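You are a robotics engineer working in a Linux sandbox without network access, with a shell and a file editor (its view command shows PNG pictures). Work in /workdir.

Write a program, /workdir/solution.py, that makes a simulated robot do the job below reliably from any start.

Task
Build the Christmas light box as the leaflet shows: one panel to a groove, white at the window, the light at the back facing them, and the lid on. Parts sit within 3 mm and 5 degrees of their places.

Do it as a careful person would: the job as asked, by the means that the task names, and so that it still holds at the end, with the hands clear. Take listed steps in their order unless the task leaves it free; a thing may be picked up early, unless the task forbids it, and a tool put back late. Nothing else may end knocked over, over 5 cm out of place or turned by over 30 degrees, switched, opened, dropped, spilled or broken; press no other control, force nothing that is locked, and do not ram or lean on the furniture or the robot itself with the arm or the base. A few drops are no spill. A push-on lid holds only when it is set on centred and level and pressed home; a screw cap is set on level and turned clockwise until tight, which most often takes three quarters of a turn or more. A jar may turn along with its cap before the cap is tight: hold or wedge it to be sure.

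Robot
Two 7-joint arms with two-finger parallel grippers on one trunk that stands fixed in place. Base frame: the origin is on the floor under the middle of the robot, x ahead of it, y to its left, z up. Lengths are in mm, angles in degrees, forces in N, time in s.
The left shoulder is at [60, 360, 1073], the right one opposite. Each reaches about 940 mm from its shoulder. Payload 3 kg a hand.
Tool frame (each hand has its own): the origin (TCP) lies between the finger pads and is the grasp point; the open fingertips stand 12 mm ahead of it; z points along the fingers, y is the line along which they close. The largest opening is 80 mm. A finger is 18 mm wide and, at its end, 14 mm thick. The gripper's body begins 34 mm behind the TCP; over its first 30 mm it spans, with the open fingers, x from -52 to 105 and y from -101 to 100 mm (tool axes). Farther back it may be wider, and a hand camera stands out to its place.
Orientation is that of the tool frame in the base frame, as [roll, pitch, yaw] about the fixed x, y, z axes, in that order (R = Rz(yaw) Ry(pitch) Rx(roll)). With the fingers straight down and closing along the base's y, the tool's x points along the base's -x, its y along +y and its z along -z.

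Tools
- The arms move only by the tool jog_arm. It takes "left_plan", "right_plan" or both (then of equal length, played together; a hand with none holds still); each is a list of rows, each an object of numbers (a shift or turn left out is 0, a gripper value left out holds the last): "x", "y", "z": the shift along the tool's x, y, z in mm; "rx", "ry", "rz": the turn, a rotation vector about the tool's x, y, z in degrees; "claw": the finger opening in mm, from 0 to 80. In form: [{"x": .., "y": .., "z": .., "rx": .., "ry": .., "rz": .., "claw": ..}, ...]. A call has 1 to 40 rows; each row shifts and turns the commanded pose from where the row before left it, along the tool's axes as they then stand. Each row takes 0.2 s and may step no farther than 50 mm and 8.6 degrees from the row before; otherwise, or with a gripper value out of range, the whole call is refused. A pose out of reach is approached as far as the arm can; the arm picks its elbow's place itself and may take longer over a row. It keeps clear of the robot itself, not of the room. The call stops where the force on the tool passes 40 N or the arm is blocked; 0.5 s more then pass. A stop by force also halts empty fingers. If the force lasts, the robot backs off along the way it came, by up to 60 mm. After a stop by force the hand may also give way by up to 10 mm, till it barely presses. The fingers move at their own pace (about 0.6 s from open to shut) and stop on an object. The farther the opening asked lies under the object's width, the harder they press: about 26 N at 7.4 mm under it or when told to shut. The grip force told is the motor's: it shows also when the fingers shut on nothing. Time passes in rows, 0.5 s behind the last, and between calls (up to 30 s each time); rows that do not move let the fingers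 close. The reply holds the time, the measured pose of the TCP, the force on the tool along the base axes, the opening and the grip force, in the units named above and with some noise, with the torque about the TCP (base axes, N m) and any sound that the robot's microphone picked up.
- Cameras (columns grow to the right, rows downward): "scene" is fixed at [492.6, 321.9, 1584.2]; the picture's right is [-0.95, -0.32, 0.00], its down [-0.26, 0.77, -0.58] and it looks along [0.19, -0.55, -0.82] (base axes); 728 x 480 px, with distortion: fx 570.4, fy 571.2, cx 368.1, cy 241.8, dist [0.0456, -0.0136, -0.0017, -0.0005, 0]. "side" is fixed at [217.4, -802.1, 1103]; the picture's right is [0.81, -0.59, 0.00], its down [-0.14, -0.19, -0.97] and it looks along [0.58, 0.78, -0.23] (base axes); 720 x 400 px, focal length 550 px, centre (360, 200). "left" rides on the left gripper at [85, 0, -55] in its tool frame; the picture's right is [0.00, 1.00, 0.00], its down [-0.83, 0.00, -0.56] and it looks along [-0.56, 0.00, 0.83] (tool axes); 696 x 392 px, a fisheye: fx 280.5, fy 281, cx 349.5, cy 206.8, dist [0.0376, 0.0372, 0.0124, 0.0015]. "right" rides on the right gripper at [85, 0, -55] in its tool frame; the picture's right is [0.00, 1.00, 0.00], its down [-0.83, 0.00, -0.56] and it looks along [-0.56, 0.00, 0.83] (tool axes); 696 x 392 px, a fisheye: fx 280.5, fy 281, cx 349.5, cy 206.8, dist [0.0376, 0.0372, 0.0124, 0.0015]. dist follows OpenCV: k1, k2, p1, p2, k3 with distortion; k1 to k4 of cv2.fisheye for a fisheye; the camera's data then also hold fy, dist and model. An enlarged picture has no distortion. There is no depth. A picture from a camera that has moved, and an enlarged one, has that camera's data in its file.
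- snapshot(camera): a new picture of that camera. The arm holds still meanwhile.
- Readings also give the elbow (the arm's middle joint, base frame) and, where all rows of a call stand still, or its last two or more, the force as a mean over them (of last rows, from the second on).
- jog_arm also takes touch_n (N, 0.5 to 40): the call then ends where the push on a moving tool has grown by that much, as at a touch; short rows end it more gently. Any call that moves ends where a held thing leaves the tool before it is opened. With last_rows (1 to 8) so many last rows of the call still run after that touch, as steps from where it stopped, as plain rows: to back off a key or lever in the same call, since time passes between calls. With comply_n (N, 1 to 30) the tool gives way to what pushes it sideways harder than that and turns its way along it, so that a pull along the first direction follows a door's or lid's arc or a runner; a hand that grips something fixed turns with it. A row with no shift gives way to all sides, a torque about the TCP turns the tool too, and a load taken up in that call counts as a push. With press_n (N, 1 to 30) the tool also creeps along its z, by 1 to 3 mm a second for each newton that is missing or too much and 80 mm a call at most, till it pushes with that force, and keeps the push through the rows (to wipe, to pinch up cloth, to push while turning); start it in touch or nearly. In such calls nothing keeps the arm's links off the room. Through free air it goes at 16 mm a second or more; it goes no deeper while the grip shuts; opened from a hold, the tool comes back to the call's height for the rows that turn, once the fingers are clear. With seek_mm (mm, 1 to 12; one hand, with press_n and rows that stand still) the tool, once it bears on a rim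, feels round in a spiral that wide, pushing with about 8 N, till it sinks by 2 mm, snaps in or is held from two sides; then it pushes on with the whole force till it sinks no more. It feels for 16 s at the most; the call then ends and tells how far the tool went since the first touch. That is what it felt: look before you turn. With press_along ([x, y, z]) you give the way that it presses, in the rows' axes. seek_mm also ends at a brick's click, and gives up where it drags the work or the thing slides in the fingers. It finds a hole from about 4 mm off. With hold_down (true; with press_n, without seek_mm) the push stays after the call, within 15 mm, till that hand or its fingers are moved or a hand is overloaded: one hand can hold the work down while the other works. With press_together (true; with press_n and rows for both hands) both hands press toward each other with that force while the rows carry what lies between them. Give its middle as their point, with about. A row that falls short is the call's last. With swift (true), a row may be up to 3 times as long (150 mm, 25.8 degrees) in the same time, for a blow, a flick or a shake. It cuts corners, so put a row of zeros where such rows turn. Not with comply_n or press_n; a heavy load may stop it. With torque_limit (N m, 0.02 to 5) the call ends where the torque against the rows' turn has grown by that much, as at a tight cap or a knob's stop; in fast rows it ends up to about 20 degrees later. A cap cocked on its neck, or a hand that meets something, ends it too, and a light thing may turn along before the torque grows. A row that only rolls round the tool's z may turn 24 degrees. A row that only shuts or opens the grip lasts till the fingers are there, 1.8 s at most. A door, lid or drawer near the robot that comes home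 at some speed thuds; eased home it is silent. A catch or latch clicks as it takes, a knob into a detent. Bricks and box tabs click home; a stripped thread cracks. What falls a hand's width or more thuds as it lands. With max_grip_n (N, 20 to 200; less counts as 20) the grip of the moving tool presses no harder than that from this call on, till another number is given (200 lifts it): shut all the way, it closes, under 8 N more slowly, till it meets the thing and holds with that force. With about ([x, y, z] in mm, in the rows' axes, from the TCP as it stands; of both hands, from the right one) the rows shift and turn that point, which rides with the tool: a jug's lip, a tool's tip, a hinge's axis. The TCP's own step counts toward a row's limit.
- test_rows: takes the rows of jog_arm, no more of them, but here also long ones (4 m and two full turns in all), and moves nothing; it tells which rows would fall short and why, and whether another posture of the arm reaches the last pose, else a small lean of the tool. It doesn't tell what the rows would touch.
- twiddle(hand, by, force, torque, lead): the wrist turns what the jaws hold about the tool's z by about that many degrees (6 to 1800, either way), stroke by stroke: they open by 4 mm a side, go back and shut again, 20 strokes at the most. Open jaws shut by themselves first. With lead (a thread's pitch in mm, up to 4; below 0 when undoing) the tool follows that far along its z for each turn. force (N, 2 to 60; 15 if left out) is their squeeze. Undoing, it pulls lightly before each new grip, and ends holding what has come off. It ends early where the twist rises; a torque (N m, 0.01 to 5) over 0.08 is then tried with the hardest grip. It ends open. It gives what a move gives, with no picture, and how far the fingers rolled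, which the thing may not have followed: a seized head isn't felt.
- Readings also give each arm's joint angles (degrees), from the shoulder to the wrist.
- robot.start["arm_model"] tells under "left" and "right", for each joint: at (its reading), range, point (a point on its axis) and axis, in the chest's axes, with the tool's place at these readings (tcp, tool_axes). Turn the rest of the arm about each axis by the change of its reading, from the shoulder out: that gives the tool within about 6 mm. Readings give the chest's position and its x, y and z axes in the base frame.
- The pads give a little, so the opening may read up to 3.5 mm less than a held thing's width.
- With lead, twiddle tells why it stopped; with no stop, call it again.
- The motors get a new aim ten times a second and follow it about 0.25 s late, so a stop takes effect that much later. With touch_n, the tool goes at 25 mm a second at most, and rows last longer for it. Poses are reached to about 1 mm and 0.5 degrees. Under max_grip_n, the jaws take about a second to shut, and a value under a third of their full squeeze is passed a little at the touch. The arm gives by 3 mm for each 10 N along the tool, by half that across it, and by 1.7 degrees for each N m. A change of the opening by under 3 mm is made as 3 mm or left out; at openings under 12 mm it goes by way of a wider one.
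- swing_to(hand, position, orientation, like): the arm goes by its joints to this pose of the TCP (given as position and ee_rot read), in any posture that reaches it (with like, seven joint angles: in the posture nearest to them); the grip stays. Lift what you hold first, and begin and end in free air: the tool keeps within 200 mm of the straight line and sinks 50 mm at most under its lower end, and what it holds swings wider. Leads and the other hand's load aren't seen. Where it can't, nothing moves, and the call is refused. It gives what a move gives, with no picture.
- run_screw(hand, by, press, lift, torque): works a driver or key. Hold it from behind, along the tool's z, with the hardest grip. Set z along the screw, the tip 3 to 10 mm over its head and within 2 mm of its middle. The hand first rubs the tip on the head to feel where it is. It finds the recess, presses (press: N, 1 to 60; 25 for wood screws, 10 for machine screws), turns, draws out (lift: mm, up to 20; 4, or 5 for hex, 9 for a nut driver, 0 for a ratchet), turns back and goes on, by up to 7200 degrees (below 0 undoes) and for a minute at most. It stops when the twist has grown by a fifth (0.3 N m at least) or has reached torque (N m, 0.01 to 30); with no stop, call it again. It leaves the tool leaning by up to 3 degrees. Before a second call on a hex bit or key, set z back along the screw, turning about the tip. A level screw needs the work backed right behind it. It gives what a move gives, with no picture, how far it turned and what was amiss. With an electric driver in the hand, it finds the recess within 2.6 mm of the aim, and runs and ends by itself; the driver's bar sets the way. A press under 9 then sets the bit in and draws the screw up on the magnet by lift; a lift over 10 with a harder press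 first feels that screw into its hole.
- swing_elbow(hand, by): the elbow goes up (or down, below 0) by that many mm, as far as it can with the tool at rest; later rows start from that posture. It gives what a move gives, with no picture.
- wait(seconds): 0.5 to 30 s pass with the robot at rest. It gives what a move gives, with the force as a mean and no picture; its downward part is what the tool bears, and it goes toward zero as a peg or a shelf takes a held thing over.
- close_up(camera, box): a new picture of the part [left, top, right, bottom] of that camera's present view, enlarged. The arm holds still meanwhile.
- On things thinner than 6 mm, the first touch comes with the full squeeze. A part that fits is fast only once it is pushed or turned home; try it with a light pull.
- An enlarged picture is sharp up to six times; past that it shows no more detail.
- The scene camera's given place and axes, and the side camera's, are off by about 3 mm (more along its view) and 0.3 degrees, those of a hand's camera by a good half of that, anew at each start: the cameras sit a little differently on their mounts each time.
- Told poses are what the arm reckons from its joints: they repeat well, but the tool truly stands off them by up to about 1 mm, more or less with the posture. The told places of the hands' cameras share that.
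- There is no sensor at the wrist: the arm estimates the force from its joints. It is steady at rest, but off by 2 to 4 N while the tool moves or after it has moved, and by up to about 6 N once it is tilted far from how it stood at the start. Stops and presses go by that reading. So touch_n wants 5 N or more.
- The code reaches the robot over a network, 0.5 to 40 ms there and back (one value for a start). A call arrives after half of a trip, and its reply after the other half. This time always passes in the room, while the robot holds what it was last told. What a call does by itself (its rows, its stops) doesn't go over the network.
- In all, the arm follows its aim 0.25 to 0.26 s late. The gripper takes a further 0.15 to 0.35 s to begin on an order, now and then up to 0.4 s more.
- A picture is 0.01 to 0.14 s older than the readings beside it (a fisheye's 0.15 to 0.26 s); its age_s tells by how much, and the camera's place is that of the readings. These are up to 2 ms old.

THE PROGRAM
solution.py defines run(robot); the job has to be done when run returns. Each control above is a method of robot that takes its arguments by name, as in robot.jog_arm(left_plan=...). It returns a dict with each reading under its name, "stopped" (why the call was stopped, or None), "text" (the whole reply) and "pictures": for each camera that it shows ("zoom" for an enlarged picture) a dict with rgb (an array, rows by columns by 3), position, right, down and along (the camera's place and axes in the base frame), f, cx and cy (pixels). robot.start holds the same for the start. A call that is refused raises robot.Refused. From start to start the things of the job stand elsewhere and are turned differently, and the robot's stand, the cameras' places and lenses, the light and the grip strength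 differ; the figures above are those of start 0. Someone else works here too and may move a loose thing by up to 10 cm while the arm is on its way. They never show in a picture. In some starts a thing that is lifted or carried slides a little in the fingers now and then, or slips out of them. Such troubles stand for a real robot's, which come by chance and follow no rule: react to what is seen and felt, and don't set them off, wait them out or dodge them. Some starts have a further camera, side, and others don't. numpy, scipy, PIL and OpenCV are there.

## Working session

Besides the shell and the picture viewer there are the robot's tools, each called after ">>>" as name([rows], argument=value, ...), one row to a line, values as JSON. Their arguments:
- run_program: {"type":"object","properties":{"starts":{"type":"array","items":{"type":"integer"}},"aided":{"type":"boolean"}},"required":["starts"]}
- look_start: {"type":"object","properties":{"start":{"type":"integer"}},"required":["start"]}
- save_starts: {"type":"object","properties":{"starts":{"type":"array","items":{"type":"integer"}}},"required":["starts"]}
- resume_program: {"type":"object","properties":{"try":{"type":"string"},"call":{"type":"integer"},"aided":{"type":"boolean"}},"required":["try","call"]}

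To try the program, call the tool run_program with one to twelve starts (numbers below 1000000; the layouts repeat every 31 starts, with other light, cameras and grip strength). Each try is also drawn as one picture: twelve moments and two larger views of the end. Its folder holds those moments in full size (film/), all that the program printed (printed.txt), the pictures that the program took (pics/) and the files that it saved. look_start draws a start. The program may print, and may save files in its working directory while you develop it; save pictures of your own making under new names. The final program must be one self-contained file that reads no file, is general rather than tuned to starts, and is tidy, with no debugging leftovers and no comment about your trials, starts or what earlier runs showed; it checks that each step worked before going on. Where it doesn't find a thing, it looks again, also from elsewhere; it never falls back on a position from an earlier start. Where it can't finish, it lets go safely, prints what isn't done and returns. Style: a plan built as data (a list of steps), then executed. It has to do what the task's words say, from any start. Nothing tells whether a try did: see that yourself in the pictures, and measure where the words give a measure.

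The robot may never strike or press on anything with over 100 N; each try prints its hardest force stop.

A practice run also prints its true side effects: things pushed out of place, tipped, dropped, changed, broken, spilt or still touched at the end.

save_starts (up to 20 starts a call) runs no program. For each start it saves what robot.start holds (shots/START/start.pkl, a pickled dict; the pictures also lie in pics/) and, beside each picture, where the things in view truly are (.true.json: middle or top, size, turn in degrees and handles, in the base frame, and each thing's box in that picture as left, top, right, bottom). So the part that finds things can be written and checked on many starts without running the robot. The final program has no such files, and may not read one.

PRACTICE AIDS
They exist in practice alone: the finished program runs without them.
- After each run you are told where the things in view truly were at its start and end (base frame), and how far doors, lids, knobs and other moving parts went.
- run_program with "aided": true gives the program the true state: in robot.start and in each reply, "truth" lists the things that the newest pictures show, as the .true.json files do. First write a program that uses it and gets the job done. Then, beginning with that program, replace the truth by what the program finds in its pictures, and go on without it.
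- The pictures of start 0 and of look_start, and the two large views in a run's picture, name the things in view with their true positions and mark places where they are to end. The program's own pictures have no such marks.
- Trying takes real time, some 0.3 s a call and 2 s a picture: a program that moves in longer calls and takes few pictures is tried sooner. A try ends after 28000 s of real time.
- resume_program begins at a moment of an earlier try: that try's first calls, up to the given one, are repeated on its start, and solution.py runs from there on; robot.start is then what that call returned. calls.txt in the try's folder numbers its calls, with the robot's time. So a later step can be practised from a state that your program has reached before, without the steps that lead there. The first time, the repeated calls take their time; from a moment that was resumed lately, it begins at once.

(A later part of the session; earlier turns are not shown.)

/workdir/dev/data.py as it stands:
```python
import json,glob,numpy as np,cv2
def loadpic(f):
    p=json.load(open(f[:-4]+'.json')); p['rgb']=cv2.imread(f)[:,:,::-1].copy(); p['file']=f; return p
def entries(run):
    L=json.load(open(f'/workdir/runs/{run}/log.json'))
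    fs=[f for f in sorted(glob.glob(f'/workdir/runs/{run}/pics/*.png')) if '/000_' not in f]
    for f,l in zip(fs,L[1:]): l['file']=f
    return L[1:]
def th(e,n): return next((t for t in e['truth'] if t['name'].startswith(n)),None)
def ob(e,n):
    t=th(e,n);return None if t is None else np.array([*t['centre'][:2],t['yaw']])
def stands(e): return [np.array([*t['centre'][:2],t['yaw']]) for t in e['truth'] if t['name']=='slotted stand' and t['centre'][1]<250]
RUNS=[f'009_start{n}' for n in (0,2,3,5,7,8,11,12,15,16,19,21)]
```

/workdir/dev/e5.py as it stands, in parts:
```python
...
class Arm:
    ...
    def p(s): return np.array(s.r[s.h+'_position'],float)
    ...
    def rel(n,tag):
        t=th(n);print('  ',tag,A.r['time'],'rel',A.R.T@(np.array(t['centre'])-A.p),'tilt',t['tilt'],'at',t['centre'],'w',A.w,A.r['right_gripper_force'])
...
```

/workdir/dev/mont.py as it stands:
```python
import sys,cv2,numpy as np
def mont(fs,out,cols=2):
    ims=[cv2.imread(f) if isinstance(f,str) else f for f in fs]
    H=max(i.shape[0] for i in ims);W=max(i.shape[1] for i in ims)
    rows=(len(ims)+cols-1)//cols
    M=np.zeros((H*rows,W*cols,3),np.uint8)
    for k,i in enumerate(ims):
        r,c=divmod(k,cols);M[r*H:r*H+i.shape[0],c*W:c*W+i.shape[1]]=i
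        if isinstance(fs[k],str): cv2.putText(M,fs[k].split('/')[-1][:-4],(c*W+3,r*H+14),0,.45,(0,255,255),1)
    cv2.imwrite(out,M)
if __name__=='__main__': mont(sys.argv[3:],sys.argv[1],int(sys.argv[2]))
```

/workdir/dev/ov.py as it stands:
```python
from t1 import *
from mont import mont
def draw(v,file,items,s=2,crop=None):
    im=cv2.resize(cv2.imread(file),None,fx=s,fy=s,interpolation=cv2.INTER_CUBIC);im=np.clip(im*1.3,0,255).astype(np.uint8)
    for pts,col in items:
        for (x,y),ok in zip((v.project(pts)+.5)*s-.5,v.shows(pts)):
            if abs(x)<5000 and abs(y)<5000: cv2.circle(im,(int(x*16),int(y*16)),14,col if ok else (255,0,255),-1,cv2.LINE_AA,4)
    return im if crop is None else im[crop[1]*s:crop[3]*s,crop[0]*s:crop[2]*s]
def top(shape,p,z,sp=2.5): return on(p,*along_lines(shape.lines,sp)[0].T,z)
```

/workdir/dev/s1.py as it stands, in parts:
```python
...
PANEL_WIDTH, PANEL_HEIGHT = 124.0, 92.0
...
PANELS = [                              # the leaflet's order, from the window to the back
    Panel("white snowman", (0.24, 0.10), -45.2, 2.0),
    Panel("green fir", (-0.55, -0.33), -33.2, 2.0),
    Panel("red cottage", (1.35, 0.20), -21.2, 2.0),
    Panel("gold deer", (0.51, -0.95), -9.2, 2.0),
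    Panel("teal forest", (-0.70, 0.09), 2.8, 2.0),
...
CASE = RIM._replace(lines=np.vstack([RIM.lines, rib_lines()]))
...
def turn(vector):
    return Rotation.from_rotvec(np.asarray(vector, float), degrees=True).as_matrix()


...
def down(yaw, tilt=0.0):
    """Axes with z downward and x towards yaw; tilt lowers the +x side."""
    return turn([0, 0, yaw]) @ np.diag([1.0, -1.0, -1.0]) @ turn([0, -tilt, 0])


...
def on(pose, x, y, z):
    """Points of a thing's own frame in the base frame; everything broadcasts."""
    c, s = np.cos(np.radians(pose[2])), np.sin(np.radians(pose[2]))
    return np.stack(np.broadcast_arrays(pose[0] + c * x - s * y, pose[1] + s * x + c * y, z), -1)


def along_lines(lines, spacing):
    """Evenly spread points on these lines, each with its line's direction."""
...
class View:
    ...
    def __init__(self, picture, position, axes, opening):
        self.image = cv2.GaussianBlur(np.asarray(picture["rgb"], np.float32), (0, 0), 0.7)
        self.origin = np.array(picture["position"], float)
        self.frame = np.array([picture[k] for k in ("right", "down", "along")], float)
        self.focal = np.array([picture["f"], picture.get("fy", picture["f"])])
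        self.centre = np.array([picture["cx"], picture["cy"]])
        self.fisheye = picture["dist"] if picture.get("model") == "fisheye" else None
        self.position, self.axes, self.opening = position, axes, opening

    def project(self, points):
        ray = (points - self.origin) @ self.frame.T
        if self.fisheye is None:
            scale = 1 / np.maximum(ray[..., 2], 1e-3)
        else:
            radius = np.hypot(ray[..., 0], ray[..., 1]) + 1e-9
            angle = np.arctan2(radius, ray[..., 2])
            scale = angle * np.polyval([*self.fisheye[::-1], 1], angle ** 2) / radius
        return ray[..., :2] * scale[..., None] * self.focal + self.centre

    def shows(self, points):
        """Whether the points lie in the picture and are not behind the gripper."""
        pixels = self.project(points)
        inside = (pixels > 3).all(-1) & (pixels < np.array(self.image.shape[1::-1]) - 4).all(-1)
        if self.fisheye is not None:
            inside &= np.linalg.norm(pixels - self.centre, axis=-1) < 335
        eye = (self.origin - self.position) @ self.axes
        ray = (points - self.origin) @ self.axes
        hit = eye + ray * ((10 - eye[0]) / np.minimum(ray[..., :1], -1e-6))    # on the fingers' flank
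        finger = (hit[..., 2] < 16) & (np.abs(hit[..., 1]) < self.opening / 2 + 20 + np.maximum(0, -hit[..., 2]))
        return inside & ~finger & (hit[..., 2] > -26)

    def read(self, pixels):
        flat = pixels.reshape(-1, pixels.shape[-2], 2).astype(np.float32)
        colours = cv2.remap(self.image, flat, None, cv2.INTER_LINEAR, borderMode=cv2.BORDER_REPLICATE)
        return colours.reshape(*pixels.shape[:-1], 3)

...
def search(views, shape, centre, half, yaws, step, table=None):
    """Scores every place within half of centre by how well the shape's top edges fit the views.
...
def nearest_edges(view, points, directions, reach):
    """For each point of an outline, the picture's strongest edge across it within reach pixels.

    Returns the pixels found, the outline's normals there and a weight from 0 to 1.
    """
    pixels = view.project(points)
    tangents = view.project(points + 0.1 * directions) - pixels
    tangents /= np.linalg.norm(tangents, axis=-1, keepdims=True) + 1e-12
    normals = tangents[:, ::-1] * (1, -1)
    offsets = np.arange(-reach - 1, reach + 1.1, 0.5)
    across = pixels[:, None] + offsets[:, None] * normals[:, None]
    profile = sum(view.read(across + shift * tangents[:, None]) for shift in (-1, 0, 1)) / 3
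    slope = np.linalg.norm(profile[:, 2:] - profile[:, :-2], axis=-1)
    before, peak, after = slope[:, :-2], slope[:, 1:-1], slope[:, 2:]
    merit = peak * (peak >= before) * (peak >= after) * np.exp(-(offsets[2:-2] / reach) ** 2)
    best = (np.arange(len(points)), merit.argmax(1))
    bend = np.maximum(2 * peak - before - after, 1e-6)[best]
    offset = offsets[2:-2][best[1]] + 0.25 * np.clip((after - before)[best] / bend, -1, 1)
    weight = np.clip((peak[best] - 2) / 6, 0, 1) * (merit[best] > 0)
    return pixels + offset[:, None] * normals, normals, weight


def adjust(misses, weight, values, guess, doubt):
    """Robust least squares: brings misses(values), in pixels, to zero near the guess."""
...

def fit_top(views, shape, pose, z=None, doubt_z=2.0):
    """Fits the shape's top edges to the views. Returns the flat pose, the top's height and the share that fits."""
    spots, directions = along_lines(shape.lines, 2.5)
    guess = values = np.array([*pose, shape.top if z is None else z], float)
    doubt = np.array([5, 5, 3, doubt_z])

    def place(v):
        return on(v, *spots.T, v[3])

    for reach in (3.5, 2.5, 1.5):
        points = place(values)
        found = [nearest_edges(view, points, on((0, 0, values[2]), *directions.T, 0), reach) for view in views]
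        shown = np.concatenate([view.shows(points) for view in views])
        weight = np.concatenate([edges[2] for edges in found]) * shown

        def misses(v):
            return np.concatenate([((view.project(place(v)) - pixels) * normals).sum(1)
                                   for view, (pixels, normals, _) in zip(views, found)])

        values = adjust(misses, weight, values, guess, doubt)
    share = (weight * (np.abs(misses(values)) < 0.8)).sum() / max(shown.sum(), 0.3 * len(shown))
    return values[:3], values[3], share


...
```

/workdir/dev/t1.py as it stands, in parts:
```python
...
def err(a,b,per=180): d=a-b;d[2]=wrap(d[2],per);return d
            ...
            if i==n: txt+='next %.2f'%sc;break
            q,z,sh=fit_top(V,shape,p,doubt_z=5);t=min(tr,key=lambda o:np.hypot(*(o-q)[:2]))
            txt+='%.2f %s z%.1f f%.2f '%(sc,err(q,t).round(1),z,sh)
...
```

View /workdir/w/a.png

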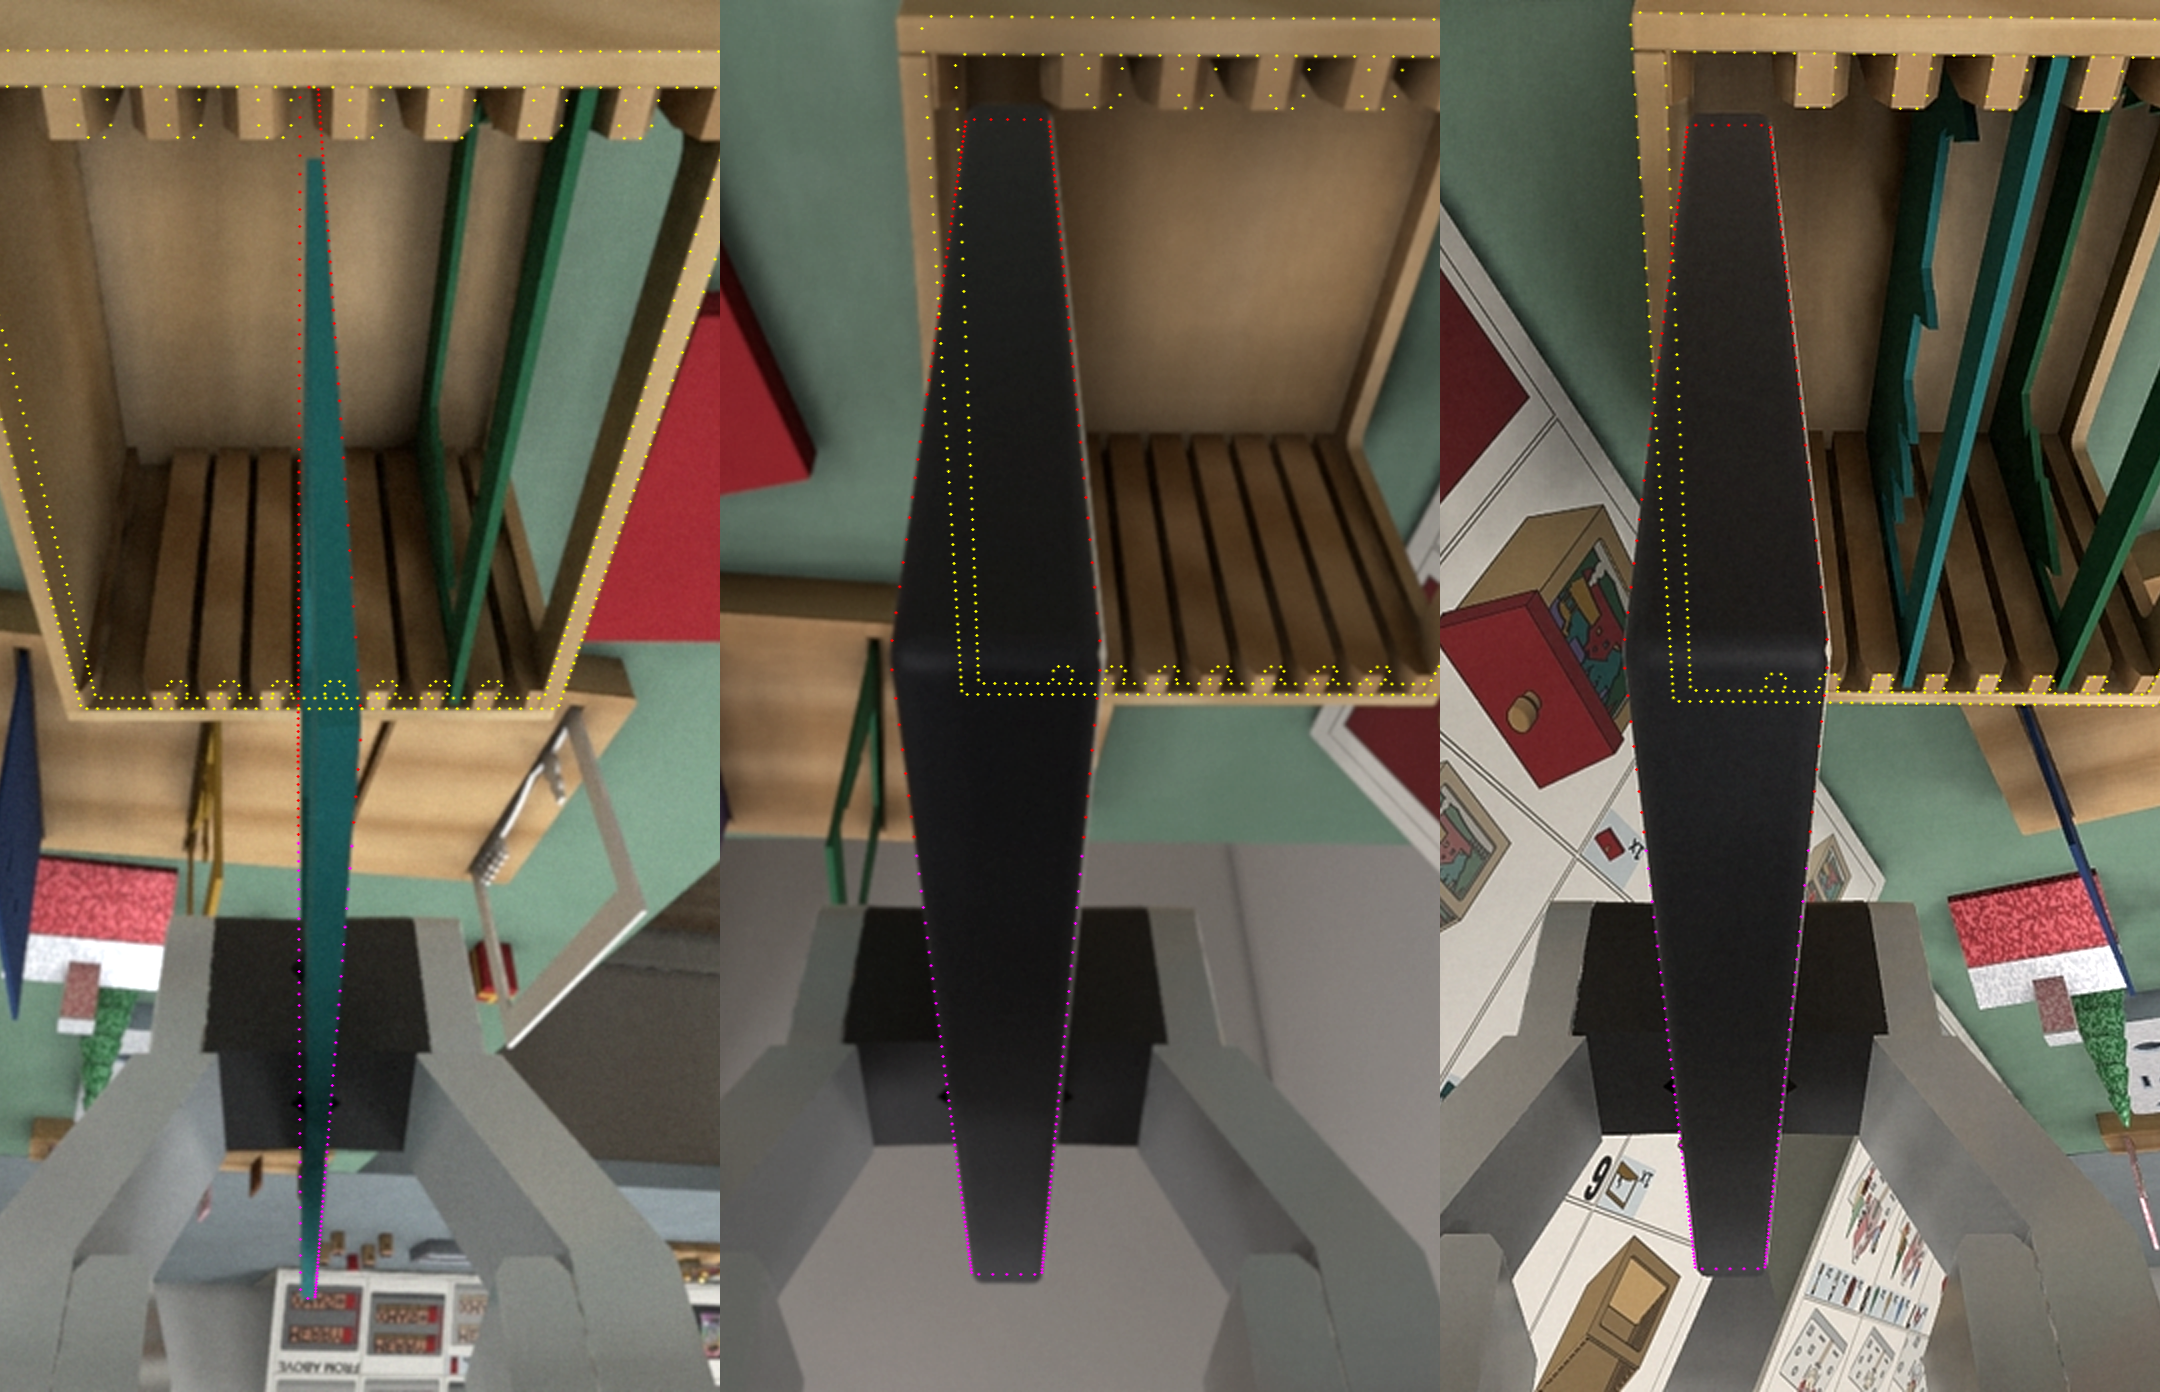

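```bash
cd /workdir; python3 - <<'E'
s=open('dev/s1.py').read()
a=s.index('def fit_top(');
s=s[:a]+'''Sighting = namedtuple("Sighting", "pose z share")     # flat pose, height of the top, share of the edges that fit


def fit_top(views, shape, pose, z, slant=0.3):
    """Fits the shape's top edges to the views; the top may slant by about that many degrees."""
    spots, directions = along_lines(shape.lines, 2.0)
    guess = values = np.array([*pose, z, 0, 0], float)
    doubt = np.array([5, 5, 3, 4, slant, slant])

    def place(v):
        return on(v, *spots.T, v[3] + spots @ np.radians(v[4:]))

    for reach in (4, 3, 2, 2):
        points = place(values)
        found = [nearest_edges(view, points, on((0, 0, values[2]), *directions.T, 0), reach) for view in views]
        shown = np.concatenate([view.shows(points) for view in views])
        weight = np.concatenate([edges[2] for edges in found]) * shown

        def misses(v):
            return np.concatenate([((view.project(place(v)) - pixels) * normals).sum(1)
                                   for view, (pixels, normals, _) in zip(views, found)])

        values = adjust(misses, weight, values, guess, doubt)
    share = (weight * (np.abs(misses(values)) < 0.8)).sum() / max(shown.sum(), 0.3 * len(shown))
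    return Sighting(values[:3], values[3], share)


def track(views, shape, pose, half=10, swing=4):
    """Finds the shape near where it was last seen. The camera's mount is not exact, so three heights are tried."""
    sightings = []
    for z in shape.top + np.array([-3, 0, 3]):
        poses, scores = search(views, shape._replace(top=z), pose, (half, half),
                               pose[2] + np.arange(-swing, swing + 0.1), 0.7)
        sightings.append(fit_top(views, shape, poses[scores.argmax()], z))
    return max(sightings, key=lambda sighting: sighting.share)


def box_outline(view, centre, axes, size):
    """The edges that bound a box in this view, as lines in the box's own frame."""
    corners = np.array([(x, y, z) for x in (-.5, .5) for y in (-.5, .5) for z in (-.5, .5)]) * size
    pixels = view.project(centre + corners @ axes.T).astype(np.float32)
    hull = corners[cv2.convexHull(pixels, returnPoints=False).ravel()]
    return np.stack([hull, np.roll(hull, -1, 0)], 1)


def strip_end(view, end, inner):
    """The pixel where the colour first changes on the way out from inner past the strip's end."""
    tip, root = view.project(np.array([end, inner]))
    way = (tip - root) / np.linalg.norm(tip - root)
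    path = tip + np.arange(-40, 30, 0.5)[:, None] * way
    profile = view.read(path + np.array([-1, 0, 1])[:, None, None] * way[::-1] * (1, -1)).mean(0)
    slope = np.linalg.norm(profile[2:] - profile[:-2], axis=1)
    limit = max(6, 4 * np.median(slope[:30]))
    first = np.argmax(slope > limit)
    peak = first + slope[first:first + 6].argmax()
    return path[peak + 1], way, float(slope[peak] > limit)


def fit_held_panel(view, panel, centre, axes, foot_seen=True, far=1):
    """Fits the outline of the held panel, which the hand's camera sees edge-on as a strip.

    The strip's sides give the place across it and, by the kink at the near top corner, one
    measure along it; its two ends settle the rest. Returns centre, axes and the share that fits.
    """
    size = np.array([PANEL_WIDTH, panel.thickness, PANEL_HEIGHT])
    top = centre - axes[:, 2] * size[2] / 2
    doubt = np.array([3, 2, 4, 1, 3, 1, 0.02, 0.1])      # shift, turn, thickness (share), blur (pixels)
    ends = np.array([(-0.5, 0, -0.5), (0.5, 0, 0.5)])[:1 + foot_seen] * size
    corner = np.array([0.5, 0, -0.5]) * size

    def pose(v):
        turned = axes @ turn(v[3:6])
        return top + axes @ v[:3] + turned[:, 2] * size[2] / 2, turned

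    def place(v, spots):
        middle, turned = pose(v)
        return middle + spots * (1, 1 + v[6], 1) @ turned.T

    def sides(v):
        lines = box_outline(view, *pose(v), size)
        spots, directions = along_lines(lines[lines[:, 0, 1] == lines[:, 1, 1]], 0.25)
        rows = view.project(place(v, spots))[:, 1] // 2
        keep = (np.diff(rows, prepend=0) != 0) & (np.linalg.norm(spots - ends[0], axis=1) > 12)
        keep &= np.linalg.norm(spots - size * (0.5, 0, 0.5), axis=1) > (10 if foot_seen else 35)
        keep &= np.linalg.norm((spots - corner)[:, ::2], axis=1) > panel.thickness / 4
        return spots[keep], directions[keep]

    def contrast(v):
        pixels = view.project(place(v, sides(v)[0]))
        return np.minimum(np.linalg.norm(view.read(pixels + (1, 0)) - view.read(pixels - (1, 0)), axis=1), 25).mean()

    values = max((np.array([0, y, z, lean, 0, 0, 0, 0]) for y in np.arange(-3.6, 3.7, 0.2)
                  for z in (-3, 0, 3, 7) for lean in (-0.5, 0, 0.5)), key=contrast)
    for reach in (4, 3, 2, 2, 1.5):
        spots, directions = sides(values)
        pixels, normals, weight = nearest_edges(view, place(values, spots), directions @ pose(values)[1].T, reach)
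        tips = [strip_end(view, *place(values, np.array([end, corner]))) for end in ends]
        trust = np.array([tip[2] for tip in tips]) * (reach < 4) * np.array([far, 10])[:len(ends)]

        def misses(v):
            beside = ((view.project(place(v, spots)) - pixels) * normals).sum(1)
            beyond = [(pixel - tip[0]) @ tip[1] for pixel, tip in zip(view.project(place(v, ends)), tips)]
            return np.append(beside + v[7] * np.sign(normals[:, 0] * spots[:, 1]), np.divide(beyond, 10))

        values = adjust(misses, np.append(weight, 50 * trust), values, np.zeros(8), doubt)
    view.cover(place(values, box_outline(view, *pose(values), size)[:, 0]))
    return *pose(values), np.mean(weight * (np.abs(misses(values)[:len(spots)]) < 0.8)), values, misses(values)[-2:] * 10
'''
s=s.replace('''        self.position, self.axes, self.opening = position, axes, opening
''','''        self.position, self.axes, self.opening = position, axes, opening
        self.clear = np.zeros(self.image.shape[:2], np.uint8)
        self.clear[4:-4, 4:-4] = 1
        if self.fisheye is not None:
            self.clear &= cv2.circle(np.zeros_like(self.clear), self.centre.astype(int), 335, 1, -1)

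    def cover(self, outline):
        """Marks the part of the picture that a held thing hides."""
        polygon = [self.project(outline).round().astype(np.int32)]
        cv2.fillPoly(self.clear, polygon, 0)
        cv2.polylines(self.clear, polygon, True, 0, 9)
''')
s=s.replace('''        pixels = self.project(points)
        inside = (pixels > 3).all(-1) & (pixels < np.array(self.image.shape[1::-1]) - 4).all(-1)
        if self.fisheye is not None:
            inside &= np.linalg.norm(pixels - self.centre, axis=-1) < 335
''','''        pixels = np.clip(self.project(points), 0, np.array(self.clear.shape[::-1]) - 1).astype(int)
        inside = self.clear[pixels[..., 1], pixels[..., 0]] > 0
''')
s=s.replace("np.clip((peak[best] - 2) / 6, 0, 1)","np.clip((peak[best] - 2) / 4, 0, 1)")
open('dev/s1.py','w').write(s)
E
sed -i 's/fit_top(V,shape,p,doubt_z=5)/fit_top(V,shape,p,shape.top)/' dev/t1.py
cat > dev/t2.py <<'E'
from t1 import *
from mont import mont
for r in RUNS+['007_start1']:
    for e in entries(r):
        if e['tag'].split()[0]=='hover':
            v=view(e);name=e['tag'][6:];pn=next(p for p in PANELS if p.name[:3]==name[:3]);t0=time.time()
            off,dep=(25,2) if r[:3]=='007' else (0,9)
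            Q=v.axes@turn([0,10,0]);c=v.position+Q@[-off,0,46-dep]
            c2,Q2,sh,val,m=fit_held_panel(v,pn,c,Q)
            c3,Q3,_,val3,m3=fit_held_panel(view(e),pn,c,Q,far=0)
            co=ob(e,'light box case');p,z,f=track([v],CASE,co+[3,-3,1.5])
            t=th(e,name);rel=Q.T@((c2-[p[0],p[1],z])-(np.array(t['centre'])-[co[0],co[1],838]))
            print(r[9:].ljust(2),name[:5].ljust(5),val[[0,1,2,4,6,7]],'%.2f'%sh,m.round(1),'nofar',(val3-val)[[2,4]].round(1),'| case',err(p,co).round(1),'%.1f %.2f'%(z-838,f),'| rel',rel.round(1),'tilt %.1f'%np.degrees(np.arccos(-Q2[2,2])),t['tilt'],'%.1fs'%(time.time()-t0))
E
python3 dev/t2.py
```

```text
0  white [ 3.88 -1.43 -1.06 -1.55  0.    0.05] 0.89 [ 0.2 -0. ] nofar [-0.7 -0.2] | case [-0.9 -3.2 -0.2] 1.5 0.95 | rel [-0.3 -0.4  0.5] tilt 5.7 4 0.8s
0  gold  [ 2.47 -1.12 -1.17 -0.23  0.03  0.05] 1.00 [0.5 0.1] nofar [-0.8 -0.3] | case [-1.3 -2.8  0.3] 2.1 0.94 | rel [-0.3 -0.4  0. ] tilt 4.4 4 0.8s
0  green [ 2.85 -1.08 -1.62 -0.24  0.02  0.06] 0.98 [0.2 0.1] nofar [-0.3 -0.1] | case [-1.1 -3.7  0.3] 1.6 0.93 | rel [-1.4  0.6  0.3] tilt 4.5 4 0.8s
2  gold  [ 1.36  2.39  2.97  3.46 -0.04 -0.19] 0.89 [ 0.2 -0.2] nofar [-0.7 -0.2] | case [-0.   1.  -0.4] -1.4 0.90 | rel [4.5 0.1 0.9] tilt 0.8 4 0.7s
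2  green [-1.02  2.16  2.07 -0.67 -0.01 -0.09] 0.78 [-0.7  0. ] nofar [3.9 1.2] | case [-0.2  0.4  0.2] -3.0 0.90 | rel [-1.6  0.7 -0.6] tilt 4.5 4 0.7s
2  teal  [-0.84  2.6   1.74 -0.46  0.   -0.  ] 0.81 [-0.7  0.1] nofar [4.6 1.4] | case [-0.8  2.   0.3] -1.5 0.89 | rel [-1.  -0.4  0.7] tilt 4.4 4 0.8s
3  green [ 1.41 -0.87 -0.61 -0.31  0.01  0.02] 0.93 [0.4 0. ] nofar [-0.5 -0.2] | case [ 1.2 -1.6  0.2] 1.2 0.93 | rel [-1.3  0.1  0.8] tilt 4.2 4 0.8s
3  teal  [ 1.24 -0.85 -0.69 -0.05  0.02  0.06] 0.93 [ 0.9 -0. ] nofar [-1.5 -0.6] | case [ 1.  -1.4  0.3] 1.0 0.87 | rel [-1.5  0.4  0.2] tilt 4.2 4 0.8s
3  light [ 1.45 -1.08 -1.5  -0.04 -0.06 -0.14] 0.99 [ 0.2 -0.3] nofar [-0.1 -0. ] | case [ 1.1 -2.3  0.3] 1.2 0.85 | rel [-1.5 -0.1 -0. ] tilt 4.0 4 0.8s
7  green [ 0.48 -0.75 -0.78 -0.39  0.02  0.02] 0.93 [0.4 0.1] nofar [-0.5 -0.2] | case [ 0.5 -1.1  0.3] 1.3 0.92 | rel [-1.2  0.3  0.5] tilt 4.4 4 0.8s
7  teal  [-0.68 -1.05 -1.54 -0.35  0.03  0.02] 0.98 [0.5 0.1] nofar [-0.8 -0.3] | case [ 0.4 -0.6 -0.2] 1.4 0.90 | rel [-0.9 -0.5  0.1] tilt 4.2 4 0.8s
7  light [ 0.24 -0.68 -0.76 -0.15 -0.03 -0.03] 0.85 [ 0.5 -0.2] nofar [-1.7 -0.7] | case [ 0.4 -1.5 -0. ] 1.5 0.88 | rel [-0.8 -0.2  0.7] tilt 4.1 4 0.8s
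8  green [-0.25  1.57 -2.36 -0.24 -0.   -0.05] 0.83 [-0.5  0. ] nofar [4.9 1.6] | case [-0.7 -0.3  0. ] 3.2 0.88 | rel [-1.7  0.7  0.9] tilt 4.1 4 0.8s
8  teal  [-1.85  1.79 -2.88 -0.44  0.    0.  ] 0.82 [-0.1  0. ] nofar [6.3 2. ] | case [-0.2 -0.2 -0.4] 3.7 0.84 | rel [-1.5  1.2  1.3] tilt 4.1 4 0.8s
8  red c [ 1.02  1.77 -2.12 -0.35  0.01  0.04] 0.83 [-0.9  0.2] nofar [5.4 1.7] | case [-0.9 -1.6 -0.1] 2.8 0.85 | rel [-2.6  0.   0.5] tilt 4.3 4 0.8s
11 light [ 6.89 -1.45 -5.3   1.4  -0.19 -0.02] 0.70 [ 4.2 -1. ] nofar [ 4.6 -1.4] | case [-1.4  3.  -0.1] 2.9 0.86 | rel [ 4.8 -0.4 -3. ] tilt 2.7 4 0.8s
12 green [ 1.45 -0.72 -1.29 -0.36  0.03  0.05] 0.94 [0.3 0.1] nofar [-0.4 -0.2] | case [ 0.  -3.5 -0.9] 1.8 0.94 | rel [-1.8  0.   0.3] tilt 4.6 4 0.7s
12 teal  [ 1.82 -1.02 -2.23 -0.15  0.03  0.05] 0.97 [0.3 0.1] nofar [-0.4 -0.2] | case [ 0.  -2.8  0.3] 2.2 0.91 | rel [-0.9  0.   0.2] tilt 4.3 4 0.7s
12 light [ 2.43 -0.92 -1.41 -0.04 -0.05 -0.1 ] 0.98 [-0.1 -0.2] nofar [0. 0.] | case [ 0.1 -3.3 -0.1] 1.6 0.88 | rel [-1.7 -0.2  0.3] tilt 4.1 4 0.7s
15 green [ 1.47  0.82  0.35 -0.36  0.03  0.05] 0.95 [0.3 0.1] nofar [-0.5 -0.2] | case [ 0.8 -2.7  0.1] -0.5 0.89 | rel [-2.4  0.  -0.3] tilt 4.3 4 0.7s
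15 red c [ 1.4   0.5   0.39 -0.61  0.04  0.06] 1.00 [0.7 0.1] nofar [-1.1 -0.5] | case [ 0.6 -2.9 -0.4] -0.4 0.89 | rel [-1.9 -0.5 -0. ] tilt 4.4 4 0.7s
15 white [ 0.44  0.43  0.63 -0.42  0.04  0.1 ] 1.00 [0.6 0.1] nofar [-0.9 -0.4] | case [ 0.5 -1.5  0.1] -0.5 0.92 | rel [-0.5  0.2 -0. ] tilt 4.4 4 0.7s
16 teal  [-0.56 -1.12  2.06 -0.76 -0.   -0.04] 0.97 [-0.2  0. ] nofar [0.7 0.2] | case [ 0.6 -0.1 -0.1] -1.6 0.87 | rel [-0.8 -0.1  1. ] tilt 4.9 4 0.7s
16 red c [ 0.13 -0.87  1.83 -0.49 -0.   -0.04] 0.97 [-0.2  0. ] nofar [0.7 0.2] | case [ 1.  -0.3 -0.1] -0.3 0.90 | rel [-0.8  0.1  1.5] tilt 4.3 4 0.7s
16 white [-0.69 -1.14  1.41 -0.59  0.01  0.11] 0.97 [-0.3  0.1] nofar [0.8 0.3] | case [ 0.3 -0.6  0.2] -1.4 0.91 | rel [-1.2 -0.7 -0.2] tilt 4.4 4 0.7s
21 light [-1.07 -0.06 -1.42  0.12 -0.04 -0.08] 0.98 [ 0.5 -0.2] nofar [-0.1 -0. ] | case [ 0.6 -0.7 -0.3] 0.8 0.90 | rel [ 0.5  0.1 -1. ] tilt 4.2 4 0.7s
21 red c [-2.91 -0.32  0.84  0.45  0.07  0.19] 1.00 [2.4 0.1] nofar [-3.  -1.2] | case [ 0.2 -0.7  0.3] 1.5 0.94 | rel [-1.8  0.9  3. ] tilt 3.3 4 0.7s
21 purpl [-2.33 -0.05  1.67  0.72  0.08  0.22] 0.99 [2.7 0.2] nofar [-3.3 -1.3] | case [-0.7 -0.6  0.1] 1.0 0.90 | rel [-2.4  0.1  2.2] tilt 3.2 4 0.7s
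1  white [ 0.31 -0.49  2.68 -0.43  0.03  0.11] 0.88 [0.2 0.1] nofar [-0.8 -0.4] | case [ 0.5 -0.8  0.2] -1.7 0.96 | rel [-1.5 -0.5  0.3] tilt 4.2 4 0.7s
1  green [-1.62 -0.39  2.1  -0.54  0.02  0.08] 0.85 [0.3 0.1] nofar [-0.8 -0.3] | case [ 1.2 -2.   0.3] -2.5 0.93 | rel [-2.8  0.4  0.4] tilt 4.0 3 0.7s
1  red c [-0.37 -0.52  3.01 -0.45  0.02  0.07] 0.86 [0.3 0.1] nofar [-0.9 -0.4] | case [ 1.3 -1.   0. ] -1.7 0.94 | rel [-2.2  0.8  1.1] tilt 4.0 3 0.7s
1  gold  [-0.48 -0.71  1.62 -0.16  0.03  0.1 ] 0.90 [0.3 0.1] nofar [-1.4 -0.8] | case [ 0.4 -0.8 -0.4] -1.8 0.94 | rel [-1.5  0.   0.7] tilt 3.8 3 0.7s
1  teal  [-0.58 -0.86  2.3  -0.45  0.02  0.11] 0.87 [0.5 0.1] nofar [-1.9 -0.8] | case [ 0.5 -0.3  0.3] -2.6 0.93 | rel [-0.9  0.1 -0.1] tilt 4.1 4 0.7s
1  purpl [-0.63 -0.63  6.37  1.77  0.03  0.13] 0.84 [0.5 0.1] nofar [-2.5 -1.1] | case [ 1.1 -1.2  0.1] -1.8 0.92 | rel [-2.2  0.1  0.8] tilt 1.5 1 0.7s
1  blue  [ 0.27 -0.87  3.29 -0.71  0.02  0.07] 0.86 [0.1 0.1] nofar [-0.3 -0.2] | case [ 1.4 -0.4 -0.2] -1.8 0.89 | rel [-1.2  0.4  1.1] tilt 3.8 3 0.7s
1  light [-0.87 -0.75  6.33  3.3  -0.   -0.06] 0.85 [-1.3  0.1] nofar [1.  0.3] | case [ 1.  -1.3 -0.4] -2.3 0.86 | rel [-1.8  0.6  0.4] tilt 0.3 0 0.7s
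```

```bash
cd /workdir; python3 - <<'E'
import sys;sys.path.insert(0,'dev')
from ov import *
ims=[]
e=next(e for e in entries('007_start1') if e['tag'].startswith('placed blue'));v=view(e)
p,z,f=track([v],CASE,ob(e,'light box case'));print(p,z,f)
X=np.vstack([on(p,x,np.linspace(-48,30,120),z-1) for x in(-62,62)])
im=draw(v,e['file'],[(top(CASE,p,z,1.5),(0,255,255))],4)
q=v.project(on(p,np.array([62,-62]),0,z)).astype(int)*4
ims=[im[y-150:y+150,1100:2780] for x,y in q]
# a standing panel seen obliquely
e=next(e for e in entries('007_start1') if e['tag'].startswith('lifted white'));v=view(e)
o=ob(e,'teal');print(th(e,'teal'))
Q=down(o[2])@turn([-th(e,'teal')['tilt'],0,0]);c=np.array(th(e,'teal')['centre'])
size=np.array([124,2,92.]);val=np.zeros(8)
for reach in(8,6,4,3,2,2):
    pose=lambda u:(c+u[:3],Q@turn(u[3:6]))
    sp,di=along_lines(box_outline(v,*pose(val),size),2);k=(sp[:,2]<30)&(np.abs(di[:,1])<.5);sp,di=sp[k],di[k]
    pl=lambda u:pose(u)[0]+sp*(1+u[6]/124,1,1+u[7]/92)@pose(u)[1].T
    px,no,w=nearest_edges(v,pl(val),di@pose(val)[1].T,reach)
    val=adjust(lambda u:((v.project(pl(u))-px)*no).sum(1),w,val,np.zeros(8),np.array([5,5,5,4,1,1,3,.01]))
print(val)
mont(ims,'w/a.png',1)
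E
```

```text
[ 782.56 -167.87  -91.33] 835.9626739571868 0.8681802618993472
{'name': 'teal forest panel', 'centre': [656.0, 5.0, 793.0], 'size': [124.0, 2.0, 92.0], 'yaw': -90.0, 'tilt': 4, 'foot_top_z': [747.0, 839.0]}
[ 2.44  3.8   8.15  7.65  0.38 -1.14  1.47  0.  ]
```

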